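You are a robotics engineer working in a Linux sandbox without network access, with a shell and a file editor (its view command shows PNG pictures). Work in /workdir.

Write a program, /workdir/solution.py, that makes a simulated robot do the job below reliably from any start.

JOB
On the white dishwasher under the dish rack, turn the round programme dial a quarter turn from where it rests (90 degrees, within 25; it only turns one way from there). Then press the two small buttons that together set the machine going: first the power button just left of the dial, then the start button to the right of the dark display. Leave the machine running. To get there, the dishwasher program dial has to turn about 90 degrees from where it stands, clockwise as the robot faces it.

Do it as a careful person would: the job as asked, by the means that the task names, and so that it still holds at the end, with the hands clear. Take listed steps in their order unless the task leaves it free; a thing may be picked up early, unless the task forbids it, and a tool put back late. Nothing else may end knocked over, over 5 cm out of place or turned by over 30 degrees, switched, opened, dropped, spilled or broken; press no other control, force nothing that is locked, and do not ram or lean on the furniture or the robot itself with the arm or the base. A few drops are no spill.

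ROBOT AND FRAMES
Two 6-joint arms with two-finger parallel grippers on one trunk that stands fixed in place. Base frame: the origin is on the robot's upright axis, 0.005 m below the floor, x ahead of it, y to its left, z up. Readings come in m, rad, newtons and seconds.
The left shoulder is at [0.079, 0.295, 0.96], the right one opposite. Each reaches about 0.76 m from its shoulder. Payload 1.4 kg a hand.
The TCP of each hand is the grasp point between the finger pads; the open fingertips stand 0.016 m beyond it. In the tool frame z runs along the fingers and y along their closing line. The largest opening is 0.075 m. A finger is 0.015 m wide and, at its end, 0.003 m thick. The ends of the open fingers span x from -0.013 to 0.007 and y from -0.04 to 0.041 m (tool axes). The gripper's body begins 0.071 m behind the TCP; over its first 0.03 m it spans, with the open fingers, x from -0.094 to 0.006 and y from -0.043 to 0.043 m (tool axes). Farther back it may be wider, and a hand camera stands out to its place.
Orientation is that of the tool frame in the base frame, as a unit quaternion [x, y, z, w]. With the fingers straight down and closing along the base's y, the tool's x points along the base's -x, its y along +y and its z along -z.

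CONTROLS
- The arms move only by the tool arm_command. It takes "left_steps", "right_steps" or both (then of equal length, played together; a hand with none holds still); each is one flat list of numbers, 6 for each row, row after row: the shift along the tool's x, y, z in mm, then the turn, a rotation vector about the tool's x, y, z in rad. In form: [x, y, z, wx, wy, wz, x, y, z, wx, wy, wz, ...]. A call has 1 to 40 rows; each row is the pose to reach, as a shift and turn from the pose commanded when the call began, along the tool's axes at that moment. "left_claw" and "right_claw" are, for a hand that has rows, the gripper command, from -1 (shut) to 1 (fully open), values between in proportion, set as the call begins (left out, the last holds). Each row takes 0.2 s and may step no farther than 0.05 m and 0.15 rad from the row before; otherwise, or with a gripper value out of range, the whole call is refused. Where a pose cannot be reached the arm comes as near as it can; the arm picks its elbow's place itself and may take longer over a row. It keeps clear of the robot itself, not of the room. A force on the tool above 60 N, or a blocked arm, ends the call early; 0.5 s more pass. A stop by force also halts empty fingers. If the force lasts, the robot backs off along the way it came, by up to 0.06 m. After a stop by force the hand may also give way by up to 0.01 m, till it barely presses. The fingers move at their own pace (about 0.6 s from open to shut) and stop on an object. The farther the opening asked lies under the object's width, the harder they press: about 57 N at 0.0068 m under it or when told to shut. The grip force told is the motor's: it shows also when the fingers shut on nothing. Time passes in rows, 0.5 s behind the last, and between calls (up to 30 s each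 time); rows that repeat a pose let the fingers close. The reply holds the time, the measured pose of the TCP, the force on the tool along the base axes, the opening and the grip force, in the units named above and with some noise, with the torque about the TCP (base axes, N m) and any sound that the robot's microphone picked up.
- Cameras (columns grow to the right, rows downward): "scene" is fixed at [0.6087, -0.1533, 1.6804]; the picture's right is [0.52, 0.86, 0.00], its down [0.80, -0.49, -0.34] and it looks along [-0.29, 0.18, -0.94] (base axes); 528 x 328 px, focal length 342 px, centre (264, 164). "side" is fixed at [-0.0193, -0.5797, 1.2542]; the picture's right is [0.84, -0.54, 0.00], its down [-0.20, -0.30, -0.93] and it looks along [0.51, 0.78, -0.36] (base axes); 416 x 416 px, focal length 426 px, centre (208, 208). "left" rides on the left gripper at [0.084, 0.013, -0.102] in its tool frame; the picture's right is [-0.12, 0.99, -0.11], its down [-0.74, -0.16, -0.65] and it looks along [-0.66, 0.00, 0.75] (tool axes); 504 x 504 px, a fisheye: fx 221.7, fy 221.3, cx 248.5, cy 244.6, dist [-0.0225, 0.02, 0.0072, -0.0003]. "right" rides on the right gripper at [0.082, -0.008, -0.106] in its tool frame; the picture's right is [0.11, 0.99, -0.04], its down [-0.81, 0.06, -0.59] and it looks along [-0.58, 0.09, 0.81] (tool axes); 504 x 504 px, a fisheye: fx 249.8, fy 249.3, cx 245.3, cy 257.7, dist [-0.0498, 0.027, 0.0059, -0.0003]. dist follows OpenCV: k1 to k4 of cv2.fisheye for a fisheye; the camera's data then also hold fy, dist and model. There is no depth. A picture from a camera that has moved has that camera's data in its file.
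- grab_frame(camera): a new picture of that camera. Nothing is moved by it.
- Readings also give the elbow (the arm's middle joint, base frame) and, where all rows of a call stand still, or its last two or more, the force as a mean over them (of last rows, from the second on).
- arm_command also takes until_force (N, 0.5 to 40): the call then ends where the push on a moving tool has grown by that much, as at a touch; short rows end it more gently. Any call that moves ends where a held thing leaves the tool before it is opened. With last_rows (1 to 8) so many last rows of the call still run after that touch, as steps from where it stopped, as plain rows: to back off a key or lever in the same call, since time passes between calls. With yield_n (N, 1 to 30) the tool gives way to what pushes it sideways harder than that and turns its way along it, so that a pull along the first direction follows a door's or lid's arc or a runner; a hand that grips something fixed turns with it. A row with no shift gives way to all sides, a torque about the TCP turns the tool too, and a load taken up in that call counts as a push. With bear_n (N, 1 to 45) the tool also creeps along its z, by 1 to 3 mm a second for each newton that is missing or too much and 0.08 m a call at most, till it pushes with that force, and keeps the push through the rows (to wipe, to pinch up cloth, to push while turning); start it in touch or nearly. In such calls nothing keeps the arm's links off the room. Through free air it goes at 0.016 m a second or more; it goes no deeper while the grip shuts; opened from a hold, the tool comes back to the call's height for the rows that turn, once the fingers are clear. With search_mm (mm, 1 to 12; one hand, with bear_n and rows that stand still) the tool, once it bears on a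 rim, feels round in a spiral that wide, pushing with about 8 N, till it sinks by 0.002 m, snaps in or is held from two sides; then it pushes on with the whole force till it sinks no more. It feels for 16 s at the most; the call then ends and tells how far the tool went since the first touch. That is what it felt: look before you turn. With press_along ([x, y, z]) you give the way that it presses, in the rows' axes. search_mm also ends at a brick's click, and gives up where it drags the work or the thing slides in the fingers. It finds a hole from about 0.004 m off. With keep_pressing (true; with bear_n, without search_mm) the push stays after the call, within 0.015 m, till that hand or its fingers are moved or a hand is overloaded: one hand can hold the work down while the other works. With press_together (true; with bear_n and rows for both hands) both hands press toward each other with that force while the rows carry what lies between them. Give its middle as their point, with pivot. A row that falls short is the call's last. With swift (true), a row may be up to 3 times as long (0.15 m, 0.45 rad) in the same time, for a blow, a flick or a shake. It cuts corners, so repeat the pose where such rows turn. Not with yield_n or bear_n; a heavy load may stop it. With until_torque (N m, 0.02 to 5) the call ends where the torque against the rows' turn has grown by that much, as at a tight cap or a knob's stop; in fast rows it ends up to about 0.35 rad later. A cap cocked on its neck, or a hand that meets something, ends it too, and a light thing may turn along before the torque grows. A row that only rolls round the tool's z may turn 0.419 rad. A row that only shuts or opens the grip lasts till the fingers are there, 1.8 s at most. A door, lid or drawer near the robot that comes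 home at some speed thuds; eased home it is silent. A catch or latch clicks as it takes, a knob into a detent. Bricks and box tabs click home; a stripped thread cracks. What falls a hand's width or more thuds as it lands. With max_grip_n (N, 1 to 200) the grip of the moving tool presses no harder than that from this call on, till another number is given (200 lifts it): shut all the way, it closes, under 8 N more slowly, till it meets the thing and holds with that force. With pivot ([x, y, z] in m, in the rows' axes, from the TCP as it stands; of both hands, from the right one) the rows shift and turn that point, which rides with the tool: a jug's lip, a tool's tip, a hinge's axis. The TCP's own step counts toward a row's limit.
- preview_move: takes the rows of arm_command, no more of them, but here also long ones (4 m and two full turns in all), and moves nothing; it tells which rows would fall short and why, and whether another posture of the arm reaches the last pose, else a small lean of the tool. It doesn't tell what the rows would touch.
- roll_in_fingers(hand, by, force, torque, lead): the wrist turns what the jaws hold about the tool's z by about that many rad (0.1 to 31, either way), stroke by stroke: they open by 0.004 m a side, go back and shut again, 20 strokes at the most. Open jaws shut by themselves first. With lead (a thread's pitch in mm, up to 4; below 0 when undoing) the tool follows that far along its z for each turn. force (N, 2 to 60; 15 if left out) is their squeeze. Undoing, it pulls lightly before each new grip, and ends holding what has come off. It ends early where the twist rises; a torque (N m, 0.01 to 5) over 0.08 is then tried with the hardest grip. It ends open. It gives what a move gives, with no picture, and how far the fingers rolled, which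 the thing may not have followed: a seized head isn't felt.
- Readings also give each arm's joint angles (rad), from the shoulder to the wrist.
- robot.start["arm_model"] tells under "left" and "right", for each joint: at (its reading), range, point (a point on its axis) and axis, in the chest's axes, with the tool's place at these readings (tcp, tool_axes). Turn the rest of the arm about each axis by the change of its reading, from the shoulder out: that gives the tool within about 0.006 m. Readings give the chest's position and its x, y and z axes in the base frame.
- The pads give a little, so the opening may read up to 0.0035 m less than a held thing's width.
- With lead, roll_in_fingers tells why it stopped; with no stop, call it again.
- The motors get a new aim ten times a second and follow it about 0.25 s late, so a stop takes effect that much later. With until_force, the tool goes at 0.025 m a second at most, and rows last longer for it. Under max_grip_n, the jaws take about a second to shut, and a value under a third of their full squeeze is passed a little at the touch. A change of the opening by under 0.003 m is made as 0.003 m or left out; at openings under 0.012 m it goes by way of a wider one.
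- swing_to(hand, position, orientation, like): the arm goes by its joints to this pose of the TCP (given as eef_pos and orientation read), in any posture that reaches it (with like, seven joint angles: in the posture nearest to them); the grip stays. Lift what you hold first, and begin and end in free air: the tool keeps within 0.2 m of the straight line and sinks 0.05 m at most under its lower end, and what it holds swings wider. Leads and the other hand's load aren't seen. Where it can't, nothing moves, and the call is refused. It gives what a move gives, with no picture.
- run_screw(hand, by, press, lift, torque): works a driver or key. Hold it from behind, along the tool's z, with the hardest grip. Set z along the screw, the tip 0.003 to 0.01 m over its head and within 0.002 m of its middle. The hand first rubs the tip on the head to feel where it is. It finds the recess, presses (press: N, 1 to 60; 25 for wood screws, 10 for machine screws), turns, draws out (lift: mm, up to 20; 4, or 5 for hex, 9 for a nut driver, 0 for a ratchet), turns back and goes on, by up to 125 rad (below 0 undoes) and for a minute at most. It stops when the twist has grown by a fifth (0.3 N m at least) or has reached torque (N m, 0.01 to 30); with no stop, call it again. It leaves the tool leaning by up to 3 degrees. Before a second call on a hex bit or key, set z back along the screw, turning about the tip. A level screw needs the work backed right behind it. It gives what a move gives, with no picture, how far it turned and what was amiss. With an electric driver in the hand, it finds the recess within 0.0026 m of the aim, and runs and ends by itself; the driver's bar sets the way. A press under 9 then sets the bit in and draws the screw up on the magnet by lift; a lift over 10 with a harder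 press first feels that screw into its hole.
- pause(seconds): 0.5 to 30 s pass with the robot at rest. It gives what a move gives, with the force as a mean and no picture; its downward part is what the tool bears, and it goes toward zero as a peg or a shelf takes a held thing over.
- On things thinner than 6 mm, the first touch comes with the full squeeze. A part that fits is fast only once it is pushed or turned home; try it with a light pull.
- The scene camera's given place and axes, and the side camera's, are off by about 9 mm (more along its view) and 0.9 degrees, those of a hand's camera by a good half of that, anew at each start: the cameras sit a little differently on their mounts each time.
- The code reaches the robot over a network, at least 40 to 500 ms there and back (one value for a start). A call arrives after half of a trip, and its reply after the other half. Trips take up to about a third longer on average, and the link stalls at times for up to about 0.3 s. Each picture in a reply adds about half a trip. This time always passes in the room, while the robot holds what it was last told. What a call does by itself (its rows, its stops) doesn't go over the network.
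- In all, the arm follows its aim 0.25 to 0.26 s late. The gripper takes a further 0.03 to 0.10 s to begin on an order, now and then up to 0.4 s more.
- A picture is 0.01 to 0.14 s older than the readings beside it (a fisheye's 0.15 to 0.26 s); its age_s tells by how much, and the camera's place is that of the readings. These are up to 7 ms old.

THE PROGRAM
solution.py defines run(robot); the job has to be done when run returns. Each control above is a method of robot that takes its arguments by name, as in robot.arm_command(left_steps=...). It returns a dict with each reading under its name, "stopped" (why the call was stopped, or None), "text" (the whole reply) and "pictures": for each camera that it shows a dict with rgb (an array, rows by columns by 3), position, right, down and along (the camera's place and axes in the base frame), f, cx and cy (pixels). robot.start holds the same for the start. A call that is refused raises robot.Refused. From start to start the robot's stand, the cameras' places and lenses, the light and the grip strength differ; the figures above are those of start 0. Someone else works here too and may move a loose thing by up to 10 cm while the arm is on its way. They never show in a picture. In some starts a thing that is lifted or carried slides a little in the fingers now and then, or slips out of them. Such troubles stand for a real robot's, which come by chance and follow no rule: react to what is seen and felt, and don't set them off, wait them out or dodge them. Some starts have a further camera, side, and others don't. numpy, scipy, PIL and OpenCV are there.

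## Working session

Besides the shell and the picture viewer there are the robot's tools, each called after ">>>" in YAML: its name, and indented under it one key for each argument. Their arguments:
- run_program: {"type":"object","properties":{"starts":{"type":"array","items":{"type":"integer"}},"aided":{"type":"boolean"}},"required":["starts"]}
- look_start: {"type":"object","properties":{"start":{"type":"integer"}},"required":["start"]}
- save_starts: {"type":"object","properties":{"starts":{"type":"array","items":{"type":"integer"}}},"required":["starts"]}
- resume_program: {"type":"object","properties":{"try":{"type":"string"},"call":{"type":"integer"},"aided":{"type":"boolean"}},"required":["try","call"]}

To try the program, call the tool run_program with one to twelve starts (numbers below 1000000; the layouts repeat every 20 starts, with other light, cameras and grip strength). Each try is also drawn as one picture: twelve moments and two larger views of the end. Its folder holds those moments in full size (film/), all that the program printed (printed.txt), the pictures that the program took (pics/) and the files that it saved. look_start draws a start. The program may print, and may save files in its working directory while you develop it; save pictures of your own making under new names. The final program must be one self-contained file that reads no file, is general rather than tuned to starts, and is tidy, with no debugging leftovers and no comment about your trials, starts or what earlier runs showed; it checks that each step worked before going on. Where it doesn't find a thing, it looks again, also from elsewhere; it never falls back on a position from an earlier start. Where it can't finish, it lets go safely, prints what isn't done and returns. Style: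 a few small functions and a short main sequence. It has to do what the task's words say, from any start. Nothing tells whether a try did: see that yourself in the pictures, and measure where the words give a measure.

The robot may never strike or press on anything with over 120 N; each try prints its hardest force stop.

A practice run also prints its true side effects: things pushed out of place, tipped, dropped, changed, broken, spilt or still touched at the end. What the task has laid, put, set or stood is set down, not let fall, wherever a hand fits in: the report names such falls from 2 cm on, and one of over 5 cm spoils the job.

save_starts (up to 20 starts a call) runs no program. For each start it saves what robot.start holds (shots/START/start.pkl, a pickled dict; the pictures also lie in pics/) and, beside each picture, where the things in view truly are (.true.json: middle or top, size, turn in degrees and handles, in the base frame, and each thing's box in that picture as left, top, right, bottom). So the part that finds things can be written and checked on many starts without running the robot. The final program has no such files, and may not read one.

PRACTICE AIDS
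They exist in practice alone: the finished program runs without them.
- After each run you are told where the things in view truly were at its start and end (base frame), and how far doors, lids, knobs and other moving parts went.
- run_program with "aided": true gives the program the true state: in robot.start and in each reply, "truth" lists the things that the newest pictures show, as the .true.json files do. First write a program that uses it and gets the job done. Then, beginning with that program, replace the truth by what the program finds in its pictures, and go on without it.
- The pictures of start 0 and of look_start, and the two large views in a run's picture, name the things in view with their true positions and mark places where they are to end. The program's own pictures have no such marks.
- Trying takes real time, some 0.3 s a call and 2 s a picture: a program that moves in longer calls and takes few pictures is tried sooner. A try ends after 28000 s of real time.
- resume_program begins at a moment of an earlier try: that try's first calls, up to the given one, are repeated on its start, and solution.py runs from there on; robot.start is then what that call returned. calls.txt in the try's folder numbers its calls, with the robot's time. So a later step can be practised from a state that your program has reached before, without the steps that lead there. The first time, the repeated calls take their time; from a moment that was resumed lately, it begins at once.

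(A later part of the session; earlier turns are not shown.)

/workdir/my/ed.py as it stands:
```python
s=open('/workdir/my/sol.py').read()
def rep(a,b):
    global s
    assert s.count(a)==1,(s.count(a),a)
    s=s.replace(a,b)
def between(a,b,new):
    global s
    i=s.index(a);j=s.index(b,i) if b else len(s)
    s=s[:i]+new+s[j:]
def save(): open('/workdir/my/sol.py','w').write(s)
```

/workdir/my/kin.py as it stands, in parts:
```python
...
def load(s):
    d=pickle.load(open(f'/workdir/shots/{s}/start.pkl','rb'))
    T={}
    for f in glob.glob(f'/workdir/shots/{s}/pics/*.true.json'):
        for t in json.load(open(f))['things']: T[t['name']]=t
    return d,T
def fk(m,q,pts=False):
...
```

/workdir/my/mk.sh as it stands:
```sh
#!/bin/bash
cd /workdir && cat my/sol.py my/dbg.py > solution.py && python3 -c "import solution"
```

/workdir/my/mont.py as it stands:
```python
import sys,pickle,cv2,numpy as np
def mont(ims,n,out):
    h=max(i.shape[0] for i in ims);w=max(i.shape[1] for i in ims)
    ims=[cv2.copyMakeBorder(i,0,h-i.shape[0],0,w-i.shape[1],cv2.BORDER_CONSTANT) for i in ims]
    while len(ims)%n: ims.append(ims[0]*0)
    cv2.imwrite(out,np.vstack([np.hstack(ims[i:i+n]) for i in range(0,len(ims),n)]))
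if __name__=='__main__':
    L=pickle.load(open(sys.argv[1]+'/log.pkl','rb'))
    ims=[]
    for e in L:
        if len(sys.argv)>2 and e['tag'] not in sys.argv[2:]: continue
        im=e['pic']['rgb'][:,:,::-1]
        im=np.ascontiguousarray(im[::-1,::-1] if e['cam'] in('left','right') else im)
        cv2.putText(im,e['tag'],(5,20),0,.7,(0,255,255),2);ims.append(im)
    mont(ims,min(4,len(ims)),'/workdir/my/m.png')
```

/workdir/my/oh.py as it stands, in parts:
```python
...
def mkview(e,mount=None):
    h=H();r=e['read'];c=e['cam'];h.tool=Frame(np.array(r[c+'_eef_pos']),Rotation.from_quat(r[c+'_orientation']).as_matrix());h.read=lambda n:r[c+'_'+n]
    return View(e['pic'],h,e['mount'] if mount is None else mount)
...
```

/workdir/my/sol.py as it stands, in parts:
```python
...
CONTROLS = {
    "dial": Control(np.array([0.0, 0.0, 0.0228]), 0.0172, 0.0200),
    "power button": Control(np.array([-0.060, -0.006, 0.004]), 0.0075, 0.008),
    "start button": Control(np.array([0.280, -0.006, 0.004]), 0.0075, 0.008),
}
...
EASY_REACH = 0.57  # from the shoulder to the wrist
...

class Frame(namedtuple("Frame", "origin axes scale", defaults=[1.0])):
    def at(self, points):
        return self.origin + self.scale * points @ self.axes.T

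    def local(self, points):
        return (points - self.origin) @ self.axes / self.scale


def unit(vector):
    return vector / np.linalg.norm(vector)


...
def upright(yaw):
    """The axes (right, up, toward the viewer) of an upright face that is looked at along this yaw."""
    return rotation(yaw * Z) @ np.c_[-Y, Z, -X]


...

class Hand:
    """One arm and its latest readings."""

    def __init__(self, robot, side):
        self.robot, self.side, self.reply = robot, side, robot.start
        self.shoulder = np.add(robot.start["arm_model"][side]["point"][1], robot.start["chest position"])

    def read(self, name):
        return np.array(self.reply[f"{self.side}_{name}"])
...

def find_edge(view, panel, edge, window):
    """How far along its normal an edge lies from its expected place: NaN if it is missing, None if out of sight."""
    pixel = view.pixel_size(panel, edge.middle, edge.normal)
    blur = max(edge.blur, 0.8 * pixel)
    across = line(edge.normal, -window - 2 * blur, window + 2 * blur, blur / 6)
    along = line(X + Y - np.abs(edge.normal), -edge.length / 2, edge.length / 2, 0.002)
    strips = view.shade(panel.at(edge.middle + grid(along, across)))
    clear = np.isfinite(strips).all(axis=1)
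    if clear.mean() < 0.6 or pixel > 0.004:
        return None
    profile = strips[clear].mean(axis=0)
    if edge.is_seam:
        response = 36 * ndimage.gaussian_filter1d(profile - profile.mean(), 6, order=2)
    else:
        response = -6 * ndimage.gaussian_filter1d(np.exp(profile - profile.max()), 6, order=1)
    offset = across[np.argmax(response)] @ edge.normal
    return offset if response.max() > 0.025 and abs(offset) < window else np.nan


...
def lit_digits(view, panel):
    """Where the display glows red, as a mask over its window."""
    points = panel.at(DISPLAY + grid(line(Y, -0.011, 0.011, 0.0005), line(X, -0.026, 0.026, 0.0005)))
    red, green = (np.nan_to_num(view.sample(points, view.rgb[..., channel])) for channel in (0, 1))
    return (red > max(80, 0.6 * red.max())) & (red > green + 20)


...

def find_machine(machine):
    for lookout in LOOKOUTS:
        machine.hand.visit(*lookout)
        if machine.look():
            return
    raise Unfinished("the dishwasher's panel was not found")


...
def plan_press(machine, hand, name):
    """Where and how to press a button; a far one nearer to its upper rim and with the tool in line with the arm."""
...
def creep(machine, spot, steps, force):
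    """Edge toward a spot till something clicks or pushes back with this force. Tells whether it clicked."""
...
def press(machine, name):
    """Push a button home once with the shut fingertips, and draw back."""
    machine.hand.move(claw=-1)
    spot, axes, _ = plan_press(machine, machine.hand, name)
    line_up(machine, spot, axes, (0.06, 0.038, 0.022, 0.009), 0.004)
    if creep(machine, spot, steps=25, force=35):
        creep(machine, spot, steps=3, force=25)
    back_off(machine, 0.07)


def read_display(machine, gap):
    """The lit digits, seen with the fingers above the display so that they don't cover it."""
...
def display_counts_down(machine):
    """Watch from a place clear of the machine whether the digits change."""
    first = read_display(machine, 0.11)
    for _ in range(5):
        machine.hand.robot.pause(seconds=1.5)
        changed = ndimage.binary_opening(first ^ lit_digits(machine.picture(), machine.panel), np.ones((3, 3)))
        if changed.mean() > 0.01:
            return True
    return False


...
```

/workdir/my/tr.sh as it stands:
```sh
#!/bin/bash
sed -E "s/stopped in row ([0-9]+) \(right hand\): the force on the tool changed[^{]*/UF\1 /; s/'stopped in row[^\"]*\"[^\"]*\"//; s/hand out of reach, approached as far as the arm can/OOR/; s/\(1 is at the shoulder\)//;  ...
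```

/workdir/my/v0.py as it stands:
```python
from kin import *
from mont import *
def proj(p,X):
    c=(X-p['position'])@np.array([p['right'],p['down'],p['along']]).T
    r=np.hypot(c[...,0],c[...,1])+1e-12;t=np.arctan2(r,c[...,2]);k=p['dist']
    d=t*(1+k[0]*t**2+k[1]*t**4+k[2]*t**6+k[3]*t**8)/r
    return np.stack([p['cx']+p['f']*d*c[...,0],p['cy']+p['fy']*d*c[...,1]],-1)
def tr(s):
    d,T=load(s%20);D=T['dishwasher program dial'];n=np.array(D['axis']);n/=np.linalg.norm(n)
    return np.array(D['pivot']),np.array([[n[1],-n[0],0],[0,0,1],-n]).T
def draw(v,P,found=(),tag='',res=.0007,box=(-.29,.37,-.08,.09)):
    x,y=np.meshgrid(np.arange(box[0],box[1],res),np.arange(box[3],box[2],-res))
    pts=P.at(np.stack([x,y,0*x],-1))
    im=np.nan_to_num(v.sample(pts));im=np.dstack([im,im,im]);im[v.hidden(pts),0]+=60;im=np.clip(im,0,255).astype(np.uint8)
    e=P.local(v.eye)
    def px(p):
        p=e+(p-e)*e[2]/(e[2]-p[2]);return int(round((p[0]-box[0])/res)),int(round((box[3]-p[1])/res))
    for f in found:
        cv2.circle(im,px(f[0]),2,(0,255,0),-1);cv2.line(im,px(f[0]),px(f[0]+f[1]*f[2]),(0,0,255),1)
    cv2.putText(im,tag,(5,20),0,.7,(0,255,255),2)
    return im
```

View /workdir/my/m.png

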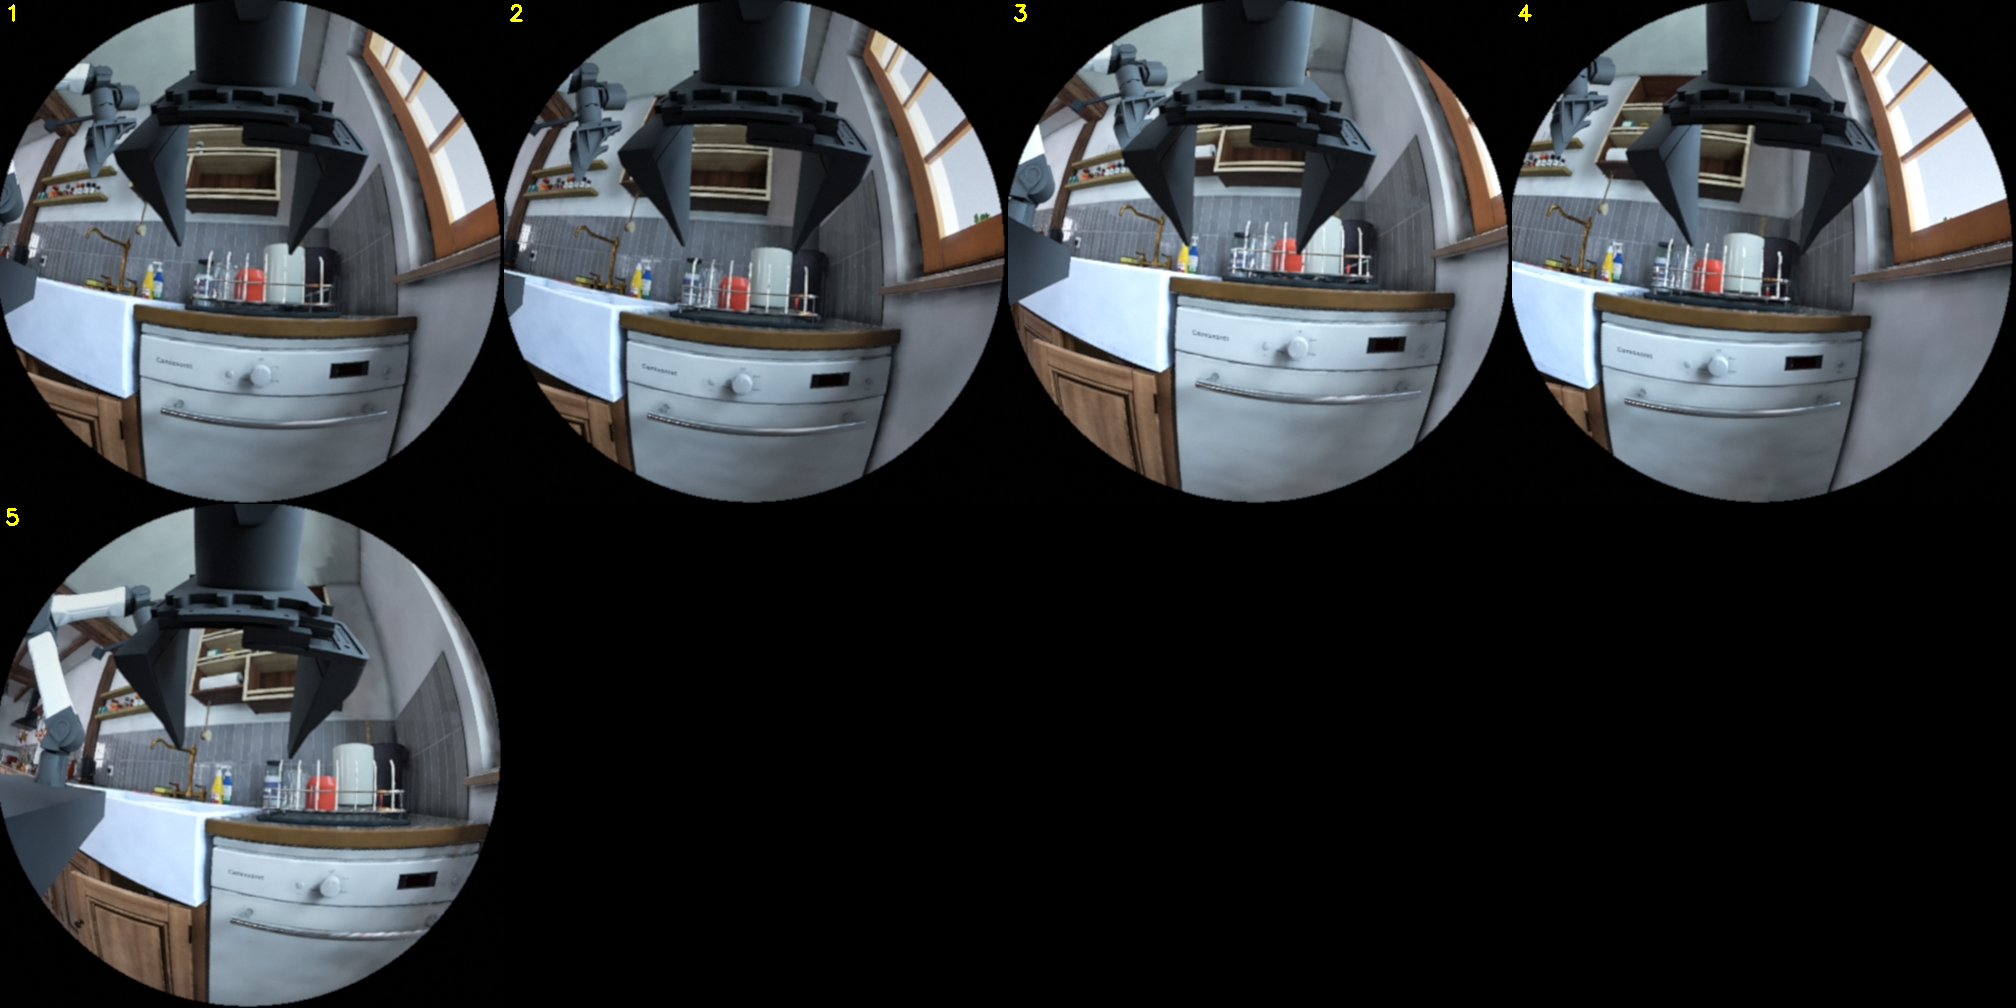

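```bash
cd /workdir/my; cat kin.py | head -60; ls ../shots; python3 - <<'EOF'
import json,glob,pickle,numpy as np
np.set_printoptions(precision=3,suppress=True)
for s in sorted(glob.glob('/workdir/shots/*'),key=lambda p:int(p.split('/')[-1])):
    T={}
    for f in glob.glob(s+'/pics/*.true.json'):
        d=json.load(open(f))
        for t in (d if isinstance(d,list) else d.get('things',[])): T[t['name']]=t
    try:
        D=np.array(T['dishwasher program dial']['middle']);P=np.array(T['dishwasher power button']['middle'])
    except Exception as e: print(s,list(T)); continue
    S=T.get('dishwasher start button')
    if S: 
        S=np.array(S['middle']);print(s.split('/')[-1],D,S,'R %.3f L %.3f'%(np.linalg.norm(S-[.079,-.295,.96]),np.linalg.norm(S-[.079,.295,.96])),'powerR %.3f'%np.linalg.norm(P-[.079,-.295,.96]))
    else: print(s.split('/')[-1],D)
EOF
```

```text
import pickle,json,glob,numpy as np
from scipy.spatial.transform import Rotation as Rot
from scipy.optimize import least_squares
def load(s):
    d=pickle.load(open(f'/workdir/shots/{s}/start.pkl','rb'))
    T={}
    for f in glob.glob(f'/workdir/shots/{s}/pics/*.true.json'):
        for t in json.load(open(f))['things']: T[t['name']]=t
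    return d,T
def fk(m,q,pts=False):
    R=np.eye(3);t=np.zeros(3);P=[]
    for a,p,q0,qi in zip(m['axis'],m['point'],m['at'],q):
        a=np.array(a);p=np.array(p)
        P.append(R@p+t+[0,0,.96])
        r=Rot.from_rotvec(a*(qi-q0)).as_matrix()
        t=t+R@(p-r@p);R=R@r
    out=R@np.array(m['tcp'])+t+[0,0,.96],R@np.array(m['tool_axes']).T
    return out+(np.array(P),) if pts else out
def ik(m,p,R,q0=None):
    idx=[0,1,3,4,5,6];rg=np.array(m['range'])[idx]
    def f(x):
        q=np.zeros(7);q[idx]=x
        a,b=fk(m,q)
        return np.r_[a-p,0.2*Rot.from_matrix(b@R.T).as_rotvec()]
    x0=np.array(m['at'] if q0 is None else q0)[idx]
    r=least_squares(f,np.clip(x0,rg[:,0]+1e-3,rg[:,1]-1e-3),bounds=(rg[:,0],rg[:,1]))
    q=np.zeros(7);q[idx]=r.x
    return q,np.linalg.norm(r.fun)
def facing(yaw,pitch,roll=0):
    z=np.array([np.cos(yaw)*np.cos(pitch),np.sin(yaw)*np.cos(pitch),-np.sin(pitch)])
    y=np.array([-np.sin(yaw),np.cos(yaw),0])
    return np.c_[np.cross(y,z),y,z]@Rot.from_rotvec([0,0,roll]).as_matrix()
def jac(m,q):
    p0,R0=fk(m,q);J=[]
    for i in (0,1,3,4,5,6):
        qq=np.array(q,float);qq[i]+=1e-5;p,R=fk(m,qq)
        J.append(np.r_[p-p0,Rot.from_matrix(R@R0.T).as_rotvec()]/1e-5)
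    return np.array(J).T
IDX=[0,1,3,4,5,6]
np.set_printoptions(precision=3,suppress=True,linewidth=200)
0
1
10
1004
11
12
13
14
15
16
17
18
19
2
20
21
24
3
32
4
44
5
500012
52
6
64
7
8
9
999984
/workdir/shots/0 ['dishwasher program dial', 'dishwasher power button', 'dishwasher start button', 'red cup', 'water glass', 'dish rack']
/workdir/shots/1 ['dishwasher program dial', 'dishwasher power button', 'water glass', 'red cup']
/workdir/shots/2 ['dishwasher program dial', 'dishwasher power button', 'red cup', 'water glass', 'dish rack']
/workdir/shots/3 ['dishwasher program dial', 'dishwasher power button', 'water glass', 'washing-up liquid', 'cold tap lever', 'soda crystals jar', 'red cup']
/workdir/shots/4 ['dishwasher program dial', 'dishwasher power button', 'dishwasher start button', 'red cup', 'water glass', 'dish rack']
/workdir/shots/5 ['dishwasher program dial', 'dishwasher power button', 'red cup', 'water glass', 'dish rack']
/workdir/shots/6 ['dishwasher program dial', 'dishwasher power button', 'dishwasher start button', 'water glass', 'red cup', 'dish rack', 'washing-up liquid']
/workdir/shots/7 ['dishwasher program dial', 'dishwasher power button', 'water glass', 'red cup', 'dish rack']
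/workdir/shots/8 ['dishwasher program dial', 'dishwasher power button', 'dishwasher start button', 'red cup', 'water glass', 'dish rack']
/workdir/shots/9 ['dishwasher program dial', 'dishwasher power button', 'dishwasher start button', 'red cup', 'water glass', 'dish rack']
/workdir/shots/10 ['dishwasher program dial', 'dishwasher power button', 'dishwasher start button', 'red cup', 'water glass', 'dish rack']
/workdir/shots/11 ['dishwasher program dial', 'dishwasher power button', 'red cup', 'water glass', 'dish rack']
/workdir/shots/12 ['dishwasher program dial', 'dishwasher power button', 'red cup', 'water glass', 'dish rack']
/workdir/shots/13 ['dishwasher program dial', 'dishwasher power button', 'dishwasher start button', 'red cup', 'water glass']
/workdir/shots/14 ['dishwasher program dial', 'dishwasher power button', 'dishwasher start button', 'water glass', 'red cup']
/workdir/shots/15 ['dishwasher program dial', 'dishwasher power button', 'dishwasher start button', 'red cup', 'water glass', 'dish rack']
/workdir/shots/16 ['dishwasher program dial', 'dishwasher power button', 'dishwasher start button', 'red cup', 'water glass', 'dish rack']
/workdir/shots/17 ['dishwasher program dial', 'dishwasher power button', 'dishwasher start button', 'red cup', 'water glass', 'dish rack']
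/workdir/shots/18 ['dishwasher program dial', 'dishwasher power button', 'dishwasher start button', 'red cup', 'water glass', 'dish rack']
/workdir/shots/19 ['dishwasher program dial', 'dishwasher power button', 'dishwasher start button', 'red cup', 'water glass', 'dish rack']
/workdir/shots/20 ['dishwasher program dial', 'dishwasher power button', 'red cup', 'water glass', 'dish rack']
/workdir/shots/21 ['dishwasher program dial', 'dishwasher power button', 'dishwasher start button', 'water glass', 'red cup']
/workdir/shots/24 ['dishwasher program dial', 'dishwasher power button', 'red cup', 'water glass', 'dish rack']
/workdir/shots/32 ['dishwasher program dial', 'dishwasher power button', 'red cup', 'water glass', 'dish rack']
/workdir/shots/44 ['dishwasher program dial', 'dishwasher power button', 'water glass', 'red cup']
/workdir/shots/52 ['dishwasher program dial', 'dishwasher power button', 'red cup', 'water glass', 'dish rack', 'white crock']
/workdir/shots/64 ['dishwasher program dial', 'dishwasher power button', 'dishwasher start button', 'red cup', 'water glass']
/workdir/shots/1004 ['dishwasher program dial', 'dishwasher power button', 'red cup', 'water glass', 'dish rack']
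/workdir/shots/500012 ['dishwasher program dial', 'dishwasher power button', 'red cup', 'water glass', 'dish rack', 'white crock']
/workdir/shots/999984 ['dishwasher program dial', 'dishwasher power button', 'red cup', 'water glass', 'dish rack']
```

```bash
cd /workdir/my; python3 - <<'EOF'
from kin import *
d,T=load(0);print(T['dishwasher program dial'],T['dishwasher start button'])
for s in list(range(22))+[24,44,64,1004,999984,32,52,500012]:
    d,T=load(s)
    k=[k for k in T['dishwasher program dial'] if k not in('name','box','size')][0]
    g=lambda n:np.array([v for kk,v in T[n].items() if isinstance(v,list) and len(v)==3 and kk!='size'][0])
    D,P=g('dishwasher program dial'),g('dishwasher power button')
    yaw=np.radians([v for kk,v in T['red cup'].items() if 'turn' in kk][0]+180)
    right=np.array([np.sin(yaw),-np.cos(yaw),0]);sc=(D-P)@right/.06
    S=g('dishwasher start button') if 'dishwasher start button' in T else P+right*.34*sc
    print(s,D,S,'yaw %.0f sc %.2f'%(np.degrees(yaw),sc),'R %.3f L %.3f'%(np.linalg.norm(S-[.079,-.295,.96]),np.linalg.norm(S-[.079,.295,.96])),'powerR %.3f'%np.linalg.norm(P-[.079,-.295,.96]))
EOF
```

```text
{'name': 'dishwasher program dial', 'centre': [0.477, 0.145, 0.842], 'handles': [[0.475, 0.143, 0.842]], 'moves': 'turns', 'axis': [0.77, 0.63, 0.0], 'pivot': [0.487, 0.153, 0.842], 'now': 0.0, 'shut_open': [0.0, 240.0], 'box': [179, 254, 207, 286]} {'name': 'dishwasher start button', 'centre': [0.676, -0.082, 0.835], 'handles': [[0.675, -0.083, 0.835]], 'moves': 'slides', 'axis': [0.77, 0.63, 0.0], 'now': -0.0, 'shut_open': [0.0, 0.002]}Traceback (most recent call last):
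  File "<stdin>", line 8, in <module>
IndexError: list index out of range
```

```bash
cd /workdir/my; python3 - <<'EOF'
from kin import *
for s in list(range(22))+[24,44,64,1004,999984,32,52,500012]:
    d,T=load(s)
    g=lambda n:np.array(T[n]['centre'])
    D,P=g('dishwasher program dial'),g('dishwasher power button')
    a=T['dishwasher program dial']['axis'];yaw=np.arctan2(a[1],a[0])
    right=np.array([np.sin(yaw),-np.cos(yaw),0]);sc=(D-P)@right/.06
    S=g('dishwasher start button') if 'dishwasher start button' in T else P+right*.34*sc
    print(s,D,S,'yaw %.0f sc %.2f'%(np.degrees(yaw),sc),'R %.3f L %.3f'%(np.linalg.norm(S-[.079,-.295,.96]),np.linalg.norm(S-[.079,.295,.96])),'powerR %.3f'%np.linalg.norm(P-[.079,-.295,.96]), 'robot in panel', (np.array([-D@right, D@np.array(a)])).round(3))
EOF
```

```text
0 [0.477 0.145 0.842] [ 0.676 -0.082  0.835] yaw 39 sc 1.07 R 0.646 L 0.717 powerR 0.628 robot in panel [-0.19   0.459]
1 [0.511 0.186 0.844] [ 0.713 -0.039  0.838] yaw 40 sc 1.08 R 0.695 L 0.727 powerR 0.679 robot in panel [-0.187  0.507]
2 [0.543 0.092 0.728] [ 0.716 -0.099  0.722] yaw 41 sc 0.92 R 0.708 L 0.786 powerR 0.658 robot in panel [-0.283  0.472]
3 [0.535 0.066 0.741] [ 0.706 -0.135  0.736] yaw 38 sc 0.94 R 0.685 L 0.793 powerR 0.634 robot in panel [-0.281  0.458]
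4 [0.578 0.177 0.744] [ 0.768 -0.01   0.738] yaw 44 sc 0.97 R 0.778 L 0.786 powerR 0.732 robot in panel [-0.272  0.538]
5 [0.516 0.204 0.753] [0.718 0.026 0.747] yaw 47 sc 0.96 R 0.747 L 0.726 powerR 0.708 robot in panel [-0.239  0.5  ]
6 [0.513 0.186 0.813] [ 0.737 -0.003  0.807] yaw 48 sc 1.05 R 0.736 L 0.738 powerR 0.677 robot in panel [-0.255  0.481]
7 [0.466 0.258 0.814] [0.696 0.079 0.807] yaw 50 sc 1.04 R 0.737 L 0.671 powerR 0.709 robot in panel [-0.193  0.497]
8 [0.55  0.186 0.732] [ 0.736 -0.006  0.726] yaw 42 sc 0.95 R 0.755 L 0.760 powerR 0.726 robot in panel [-0.231  0.532]
9 [0.496 0.191 0.796] [0.729 0.019 0.79 ] yaw 52 sc 1.04 R 0.742 L 0.726 powerR 0.672 robot in panel [-0.269  0.456]
10 [0.543 0.15  0.752] [ 0.738 -0.036  0.746] yaw 45 sc 0.97 R 0.740 L 0.768 powerR 0.688 robot in panel [-0.274  0.491]
11 [0.471 0.25  0.708] [0.678 0.096 0.702] yaw 52 sc 0.92 R 0.761 L 0.682 powerR 0.732 robot in panel [-0.213  0.487]
12 [0.507 0.241 0.718] [0.713 0.085 0.713] yaw 51 sc 0.92 R 0.779 L 0.712 powerR 0.739 robot in panel [-0.243  0.507]
13 [0.519 0.116 0.835] [ 0.718 -0.111  0.829] yaw 39 sc 1.08 R 0.678 L 0.768 powerR 0.633 robot in panel [-0.239  0.473]
14 [0.542 0.194 0.818] [ 0.75  -0.013  0.811] yaw 43 sc 1.05 R 0.743 L 0.753 powerR 0.706 robot in panel [-0.231  0.53 ]
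15 [0.499 0.21  0.799] [0.73  0.036 0.792] yaw 51 sc 1.03 R 0.749 L 0.720 powerR 0.689 robot in panel [-0.256  0.478]
16 [0.545 0.158 0.826] [ 0.762 -0.048  0.82 ] yaw 45 sc 1.06 R 0.740 L 0.777 powerR 0.677 robot in panel [-0.27   0.498]
17 [0.487 0.243 0.798] [0.717 0.066 0.792] yaw 50 sc 1.04 R 0.752 L 0.698 powerR 0.710 robot in panel [-0.219  0.499]
18 [0.495 0.247 0.743] [0.712 0.088 0.737] yaw 52 sc 0.97 R 0.773 L 0.702 powerR 0.730 robot in panel [-0.237  0.502]
19 [0.509 0.116 0.753] [ 0.686 -0.085  0.747] yaw 40 sc 0.96 R 0.677 L 0.747 powerR 0.646 robot in panel [-0.236  0.466]
20 [0.477 0.145 0.842] [ 0.675 -0.081  0.835] yaw 39 sc 1.07 R 0.645 L 0.715 powerR 0.628 robot in panel [-0.19   0.459]
21 [0.511 0.187 0.844] [ 0.713 -0.037  0.838] yaw 40 sc 1.07 R 0.695 L 0.726 powerR 0.679 robot in panel [-0.186  0.508]
24 [0.577 0.177 0.744] [ 0.769 -0.01   0.738] yaw 44 sc 0.96 R 0.779 L 0.787 powerR 0.732 robot in panel [-0.271  0.538]
44 [0.578 0.177 0.744] [ 0.772 -0.013  0.738] yaw 44 sc 0.97 R 0.781 L 0.790 powerR 0.732 robot in panel [-0.272  0.538]
64 [0.577 0.177 0.744] [ 0.768 -0.01   0.738] yaw 44 sc 0.96 R 0.778 L 0.786 powerR 0.732 robot in panel [-0.271  0.538]
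1004 [0.578 0.177 0.744] [ 0.772 -0.013  0.738] yaw 44 sc 0.97 R 0.781 L 0.790 powerR 0.732 robot in panel [-0.272  0.538]
999984 [0.577 0.177 0.744] [ 0.769 -0.01   0.738] yaw 44 sc 0.96 R 0.779 L 0.787 powerR 0.732 robot in panel [-0.271  0.538]
32 [0.507 0.241 0.718] [0.713 0.085 0.713] yaw 51 sc 0.92 R 0.779 L 0.712 powerR 0.739 robot in panel [-0.243  0.507]
52 [0.507 0.241 0.718] [0.713 0.085 0.713] yaw 51 sc 0.92 R 0.779 L 0.712 powerR 0.739 robot in panel [-0.243  0.507]
500012 [0.507 0.241 0.718] [0.713 0.085 0.713] yaw 51 sc 0.92 R 0.779 L 0.712 powerR 0.739 robot in panel [-0.243  0.507]
```

```bash
cd /workdir/my; python3 - <<'EOF'
from kin import *
import sol
from sol import Frame,upright,CONTROLS,plan_press,EASY_REACH
d,T=load(0)
m=d['arm_model']['right']
print(np.array(m['range']))
for q3 in (0,.1,.2,.3,.4,.5,.6,.7,.8,1.0):
    q=np.array(m['at'],float);q[3]=q3
    P=fk(m,q,True)[2];print(q3,np.linalg.norm(P[4]-P[1]).round(4),np.linalg.norm(P[5]-P[1]).round(4))
class H: pass
class M: pass
hs=[]
for s in('right','left'):
    h=H();h.shoulder=np.add(d['arm_model'][s]['point'][1],d['chest position']);hs.append(h)
rng=np.random.default_rng(0);out=[]
for i in range(3000):
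    x,dd,yaw,sc=rng.uniform(.185,.285),rng.uniform(.452,.542),np.radians(rng.uniform(37.5,52.5)),rng.uniform(.92,1.08)
    A=upright(yaw);mm=M();mm.panel=Frame(A@[x,.777*sc+rng.uniform(-.01,.01),-dd-.011],A,sc);mm.sightings={n:[1] for n in CONTROLS};mm.place=lambda n:CONTROLS[n].face
    r,l=[plan_press(mm,h,'start button').stretch for h in hs]
    out.append((r,l,l if r>max(EASY_REACH,l)+.003 else r,r>max(EASY_REACH,l)+.003,plan_press(mm,hs[0],'power button').stretch))
out=np.array(out)
print('left share',out[:,3].mean(),'power max',out[:,4].max())
for t in (.57,.575,.58,.585,.59,.595): print(t,(out[:,2]>t).mean())
EOF
```

```text
[[-2.583  3.019]
 [-1.536  2.059]
 [ 0.     0.   ]
 [ 0.035  3.054]
 [-1.536  1.536]
 [ 0.035  3.107]
 [-2.059  2.059]]
0 0.5125 0.5562
0.1 0.515 0.5551
0.2 0.5161 0.5526
0.3 0.516 0.5487
0.4 0.5146 0.5434
0.5 0.5119 0.5368
0.6 0.5079 0.5288
0.7 0.5027 0.5196
0.8 0.4962 0.509
1.0 0.4795 0.4841
left share 0.10466666666666667 power max 0.581091999146215
0.57 0.09666666666666666
0.575 0.059
0.58 0.039
0.585 0.024666666666666667
0.59 0.014
0.595 0.006333333333333333
```

```bash
cd /workdir/my; python3 - <<'EOF'
import glob,pickle
from sol import *
from oh import mkview
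for run in sorted(glob.glob('../runs/01[1-4]_*')):
    L=pickle.load(open(run+'/log.pkl','rb'));o=[]
    for e in L:
        if 'counts' in e.get('where',''):
            if e.get('panel'):
                P=Frame(*e['panel']);mo=e['mount'];first=lit_digits(mkview(e),P);o.append('|')
            else:
                o.append(round(float(ndimage.binary_opening(first^lit_digits(mkview(e,mo),P),np.ones((3,3))).mean()),4))
    print(run[8:],*o)
EOF
```

```text
011_start18 | 0.1156
011_start24 | 0.0925
011_start32 | 0.0 0.069
011_start38 | 0.112
011_start44 | 0.0929
012_start12 | 0.0 0.1149
012_start18 | 0.109
012_start52 | 0.0 0.1149
012_start6 | 0.0 0.0984
012_start64 | 0.0 0.0834
012_start9 | 0.0883
013_start10 | 0.0844
013_start13 | 0.0 0.1103
013_start14 | 0.094
013_start15 | 0.113
013_start16 | 0.0 0.1092
013_start17 | 0.0466
013_start25 | 0.0872
013_start27 | 0.0891
013_start31 | 0.0897
013_start8 | 0.0908
014_start18 | 0.0 0.0 0.0 0.0 0.0 | 0.0 0.1062
014_start19
014_start2
```

```bash
cd /workdir; my/tr.sh runs/013_start16 | grep -E "creep|look 1[0-9]|mount" | sed 's/press\///g' | cut -c1-135; python3 my/mont.py runs/013_start16 4 13 18
```

```text
 == find_mount_error [-0.003 0.0079 0.0002]
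 == find_mount_error [-0.0032 0.008 0.0003]
 == find_mount_error [-0.0029 0.0082 0.0005]
 look 10 True sh 1.00/1 0.3s at [-60.2 8.8 59.2] s 1.082 [9, 6, 0]
 look 11 True sh 1.00/1 0.3s at [-61.5 -0.2 40.3] s 1.082 [10, 7, 0]
 look 12 True sh 1.00/1 0.2s at [-64.3 -4.6 24.9] s 1.082 [11, 7, 0]
 look 13 True sh 1.00/1 0.2s at [-65.8 -3.7 14.4] s 1.082 [12, 7, 0]
 45.5 creep cmd [ 0.5 -0.5 -1.1] err [-0.3 -0.1 -0.5] at [-65.5 -4.2 12.8] F [0.1 1.7 4. ] w 0.0 j [ 1.56 -0.81] 
 46.2 creep cmd [ 0.4 -0.2 -1.1] err [ 0.6 -1. 1.2] at [-64.5 -5.5 12.9] F [1.2 1.8 6. ] w 0.0 j [ 1.56 -0.81] 
 47.0 creep cmd [-0.2 0.5 -1.1] err [-0.6 1.2 -0.6] at [-65.4 -3.7 11.2] F [0.6 3.7 5.2] w 0.0 j [ 1.56 -0.8 ] 
 47.8 creep cmd [ 0.3 -0.5 -1.1] err [-0.3 0.9 0.2] at [-65.4 -3.3 10.4] F [-0.3 2.5 4.9] w 0.0 j [ 1.55 -0.79] 
 48.6 creep cmd [ 0.3 -0.7 -1.1] err [-0.3 -1. -0.5] at [-65.5 -5.2 8.8] F [0.4 2.2 5.9] w 0.0 j [ 1.53 -0.78] 
 49.3 creep cmd [ 0.4 0.4 -1.1] err [-0.1 -1. 0.5] at [-65.1 -5.8 8.2] F [0.6 2. 5.2] w 0.0 j [ 1.53 -0.78] 
 50.1 creep cmd [ 0.1 0.7 -1.1] err [ 0.2 -0.7 0.9] at [-64.7 -5.7 8. ] F [0.1 2.4 4.3] w 0.0 j [ 1.53 -0.78] 
 50.9 creep cmd [-0.1 0.7 -1.1] err [ 0.2 -0.9 0.1] at [-64.7 -5.8 7. ] F [0.3 3.3 5.8] w 0.0 j [ 1.52 -0.78] 
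 51.7 creep cmd [-0.1 0.8 -1.1] err [ 0.3 -0.7 0.1] at [-64.5 -5.8 6.1] F [1.5 3.5 9.7] w 0.0 j [ 1.52 -0.78] 
 52.4 creep cmd [-0.2 0.8 -1.1] err [-0.1 -0.7 0.9] at [-64.8 -5.7 5.9] F [0.5 3.2 7.5] w 0.0 j [ 1.52 -0.78] 
 53.2 creep cmd [-0.1 0.7 -1.1] err [-0.1 -0.6 1.1] at [-64.9 -5.6 5.9] F [0.7 2.9 8.4] w 0.0 j [ 1.52 -0.78] 
 54.0 creep cmd [ 0. 0.6 -1.1] err [ 0.1 -0.8 0.7] at [-64.8 -5.7 5.5] F [ 1.8 3.9 10.1] w 0.0 j [ 1.52 -0.78] 
 54.8 creep cmd [-0.1 0.7 -1.1] err [ 0.1 -0.8 0.6] at [-64.8 -5.9 5. ] F [ 1.6 5.6 12.9] w 0.0 j [ 1.51 -0.77] 
 55.5 creep cmd [-0.1 0.8 -1.1] err [ 0.3 -0.8 0.7] at [-64.5 -5.9 4.7] F [ 2. 5.6 14.4] w 0.0 j [ 1.51 -0.77] {'heard': 'click'}
 56.3 creep cmd [-0.2 0.8 -1.1] err [ 0.5 -0.3 0.3] at [-64.2 -5.5 3.9] F [ 1.1 3.6 13.1] w 0.0 j [ 1.5 -0.76] 
 57.1 creep cmd [-0.4 0.6 -1.1] err [ 0. -0.8 1.1] at [-64.7 -5.7 3.9] F [ 3.2 6.5 16.2] w 0.0 j [ 1.5 -0.76] 
 57.9 creep cmd [-0.1 0.7 -1.1] err [ 0.1 -0.8 0.9] at [-64.7 -5.8 3.7] F [ 2.4 7.8 18.3] w 0.0 j [ 1.5 -0.76] 
 look 14 True sh 1.00/1 0.2s at [160.1 28. 102. ] s 1.082 [13, 7, 1]
 look 15 True sh 0.94/1 0.2s at [291. 14.4 63.2] s 1.082 [13, 7, 2]
 look 16 True sh 1.00/1 0.2s at [304.5 -5.3 43.2] s 1.082 [13, 7, 3]
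 look 17 True sh 1.00/1 0.3s at [302.4 -2.9 28.6] s 1.082 [13, 7, 3]
 look 18 True sh 0.83/1 0.2s at [303.3 -3.5 12.2] s 1.082 [13, 7, 3]
 73.0 creep cmd [-0.5 -0.6 -1.2] err [ 0.2 -0.2 0.4] at [303. -4.2 11.4] F [-2.4 1.7 7. ] w 0.0 j [ 1.02 -0.51] 
 73.8 creep cmd [-0.4 -0.1 -1.2] err [0.2 0.2 0.3] at [302.9 -4.2 10.4] F [-3.8 2.7 8.3] w 0.0 j [ 1.01 -0.51] 
 74.6 creep cmd [-0.3 -0.2 -1.2] err [ 0.6 -0.6 -0.2] at [303.2 -5. 9. ] F [-3.1 1.6 7.4] w 0.0 j [ 0.99 -0.49] 
 75.3 creep cmd [-0.5 0.3 -1.2] err [-0.9 -0.9 0.6] at [301.8 -5.6 8.4] F [-3.3 3.2 10. ] w 0.0 j [ 0.99 -0.49] 
 76.1 creep cmd [ 0.4 0.7 -1.2] err [ 0.2 0.3 -0.7] at [302.4 -4.5 6.4] F [-5.2 4.5 10.4] w 0.0 j [ 0.97 -0.48] 
 76.9 creep cmd [ 0. 0.1 -1.2] err [-0.1 -0.1 1. ] at [302.3 -4.6 6.2] F [-4.8 4.4 11.9] w 0.0 j [ 0.97 -0.48] 
 77.7 creep cmd [ 0.1 0.1 -1.2] err [-0.2 0.3 0.7] at [302.2 -4.3 5.8] F [-5.1 4.7 15.4] w 0.0 j [ 0.96 -0.46] 
 78.5 creep cmd [ 0.2 -0.1 -1.2] err [-0. -0.3 0.7] at [302.3 -4.7 5.2] F [-7.3 6.9 17.8] w 0.0 j [ 0.95 -0.46] 
 79.2 creep cmd [ 0.1 0.1 -1.2] err [ 0.2 -0.3 1.1] at [302.6 -4.9 5.1] F [-5. 6.8 15.8] w 0.0 j [ 0.95 -0.46] 
 80.0 creep cmd [-0.1 0.3 -1.2] err [-0. -1. 0.6] at [302.4 -5.4 4.3] F [-9.8 8.7 24.1] w 0.0 j [ 0.95 -0.47] {'heard': 'click'}
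 80.8 creep cmd [-0. 0.6 -1.2] err [ 0. -0.4 0.6] at [302.5 -5.3 3.7] F [-9.2 8.9 23.4] w 0.0 j [ 0.94 -0.47] 
 81.5 creep cmd [-0. 0.5 -1.2] err [ 0. -0.4 1.2] at [302.5 -5.2 3.7] F [-8.6 7.4 22.7] w 0.0 j [ 0.94 -0.46] 
 82.4 creep cmd [-0. 0.5 -1.2] err [-0.1 -0.9 0.8] at [302.3 -5.8 3.2] F [-12. 11.7 33.1] w 0.0 j [ 0.93 -0.44] 
 look 19 True sh 1.00/1 0.2s at [166.7 48.3 111.3] s 1.082 [14, 7, 4]
```

View /workdir/my/m.png

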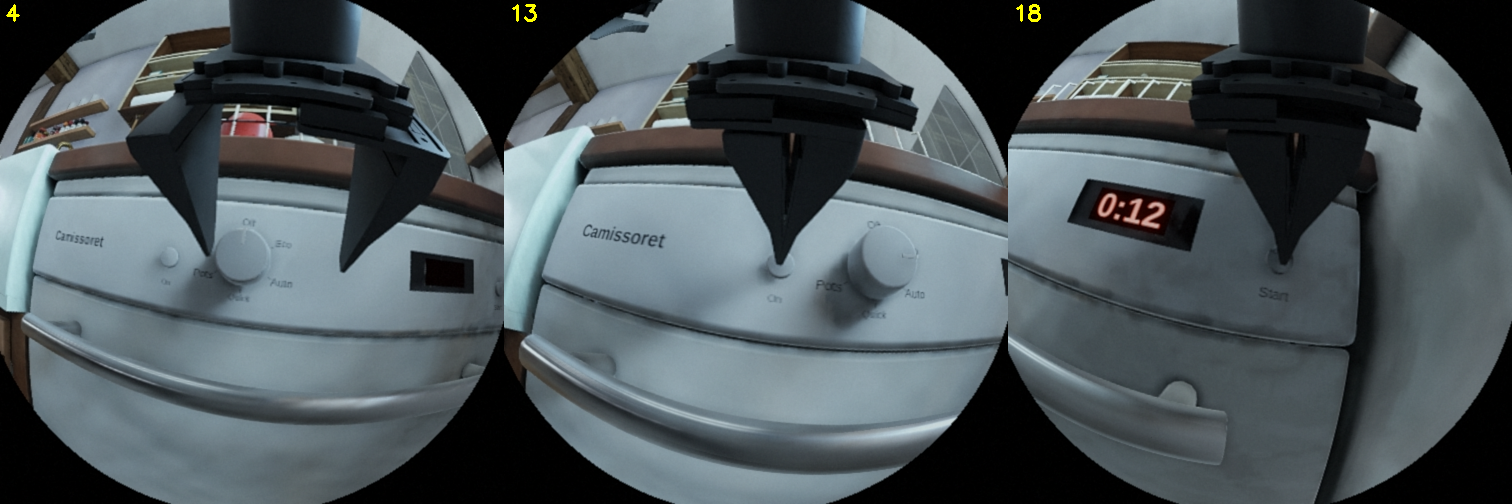

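```bash
cd /workdir/my; python3 - <<'EOF'
from ed import *
rep("""    if creep(machine, spot, steps=25, force=35):
        creep(machine, spot, steps=3, force=25)
""","""    if creep(machine, spot, steps=30, force=35):
        creep(machine, spot, steps=4, force=25)
""")
rep("first = read_display(machine, 0.11)","first = read_display(machine, 0.135)")
rep("def unit(vector):","# Geometry\n\ndef unit(vector):")
rep("class Hand:","# The arms and their cameras\n\nclass Hand:")
rep("def find_edge(","# Finding and reading the panel in a picture\n\ndef find_edge(")
rep("def find_machine(","# The steps of the job\n\ndef find_machine(")
rep("""class Frame(namedtuple""","""# Geometry

class Frame(namedtuple""")
rep("# Geometry\n\ndef unit(vector):","def unit(vector):")
save()
EOF
./mk.sh
```

```text
(no output)
```

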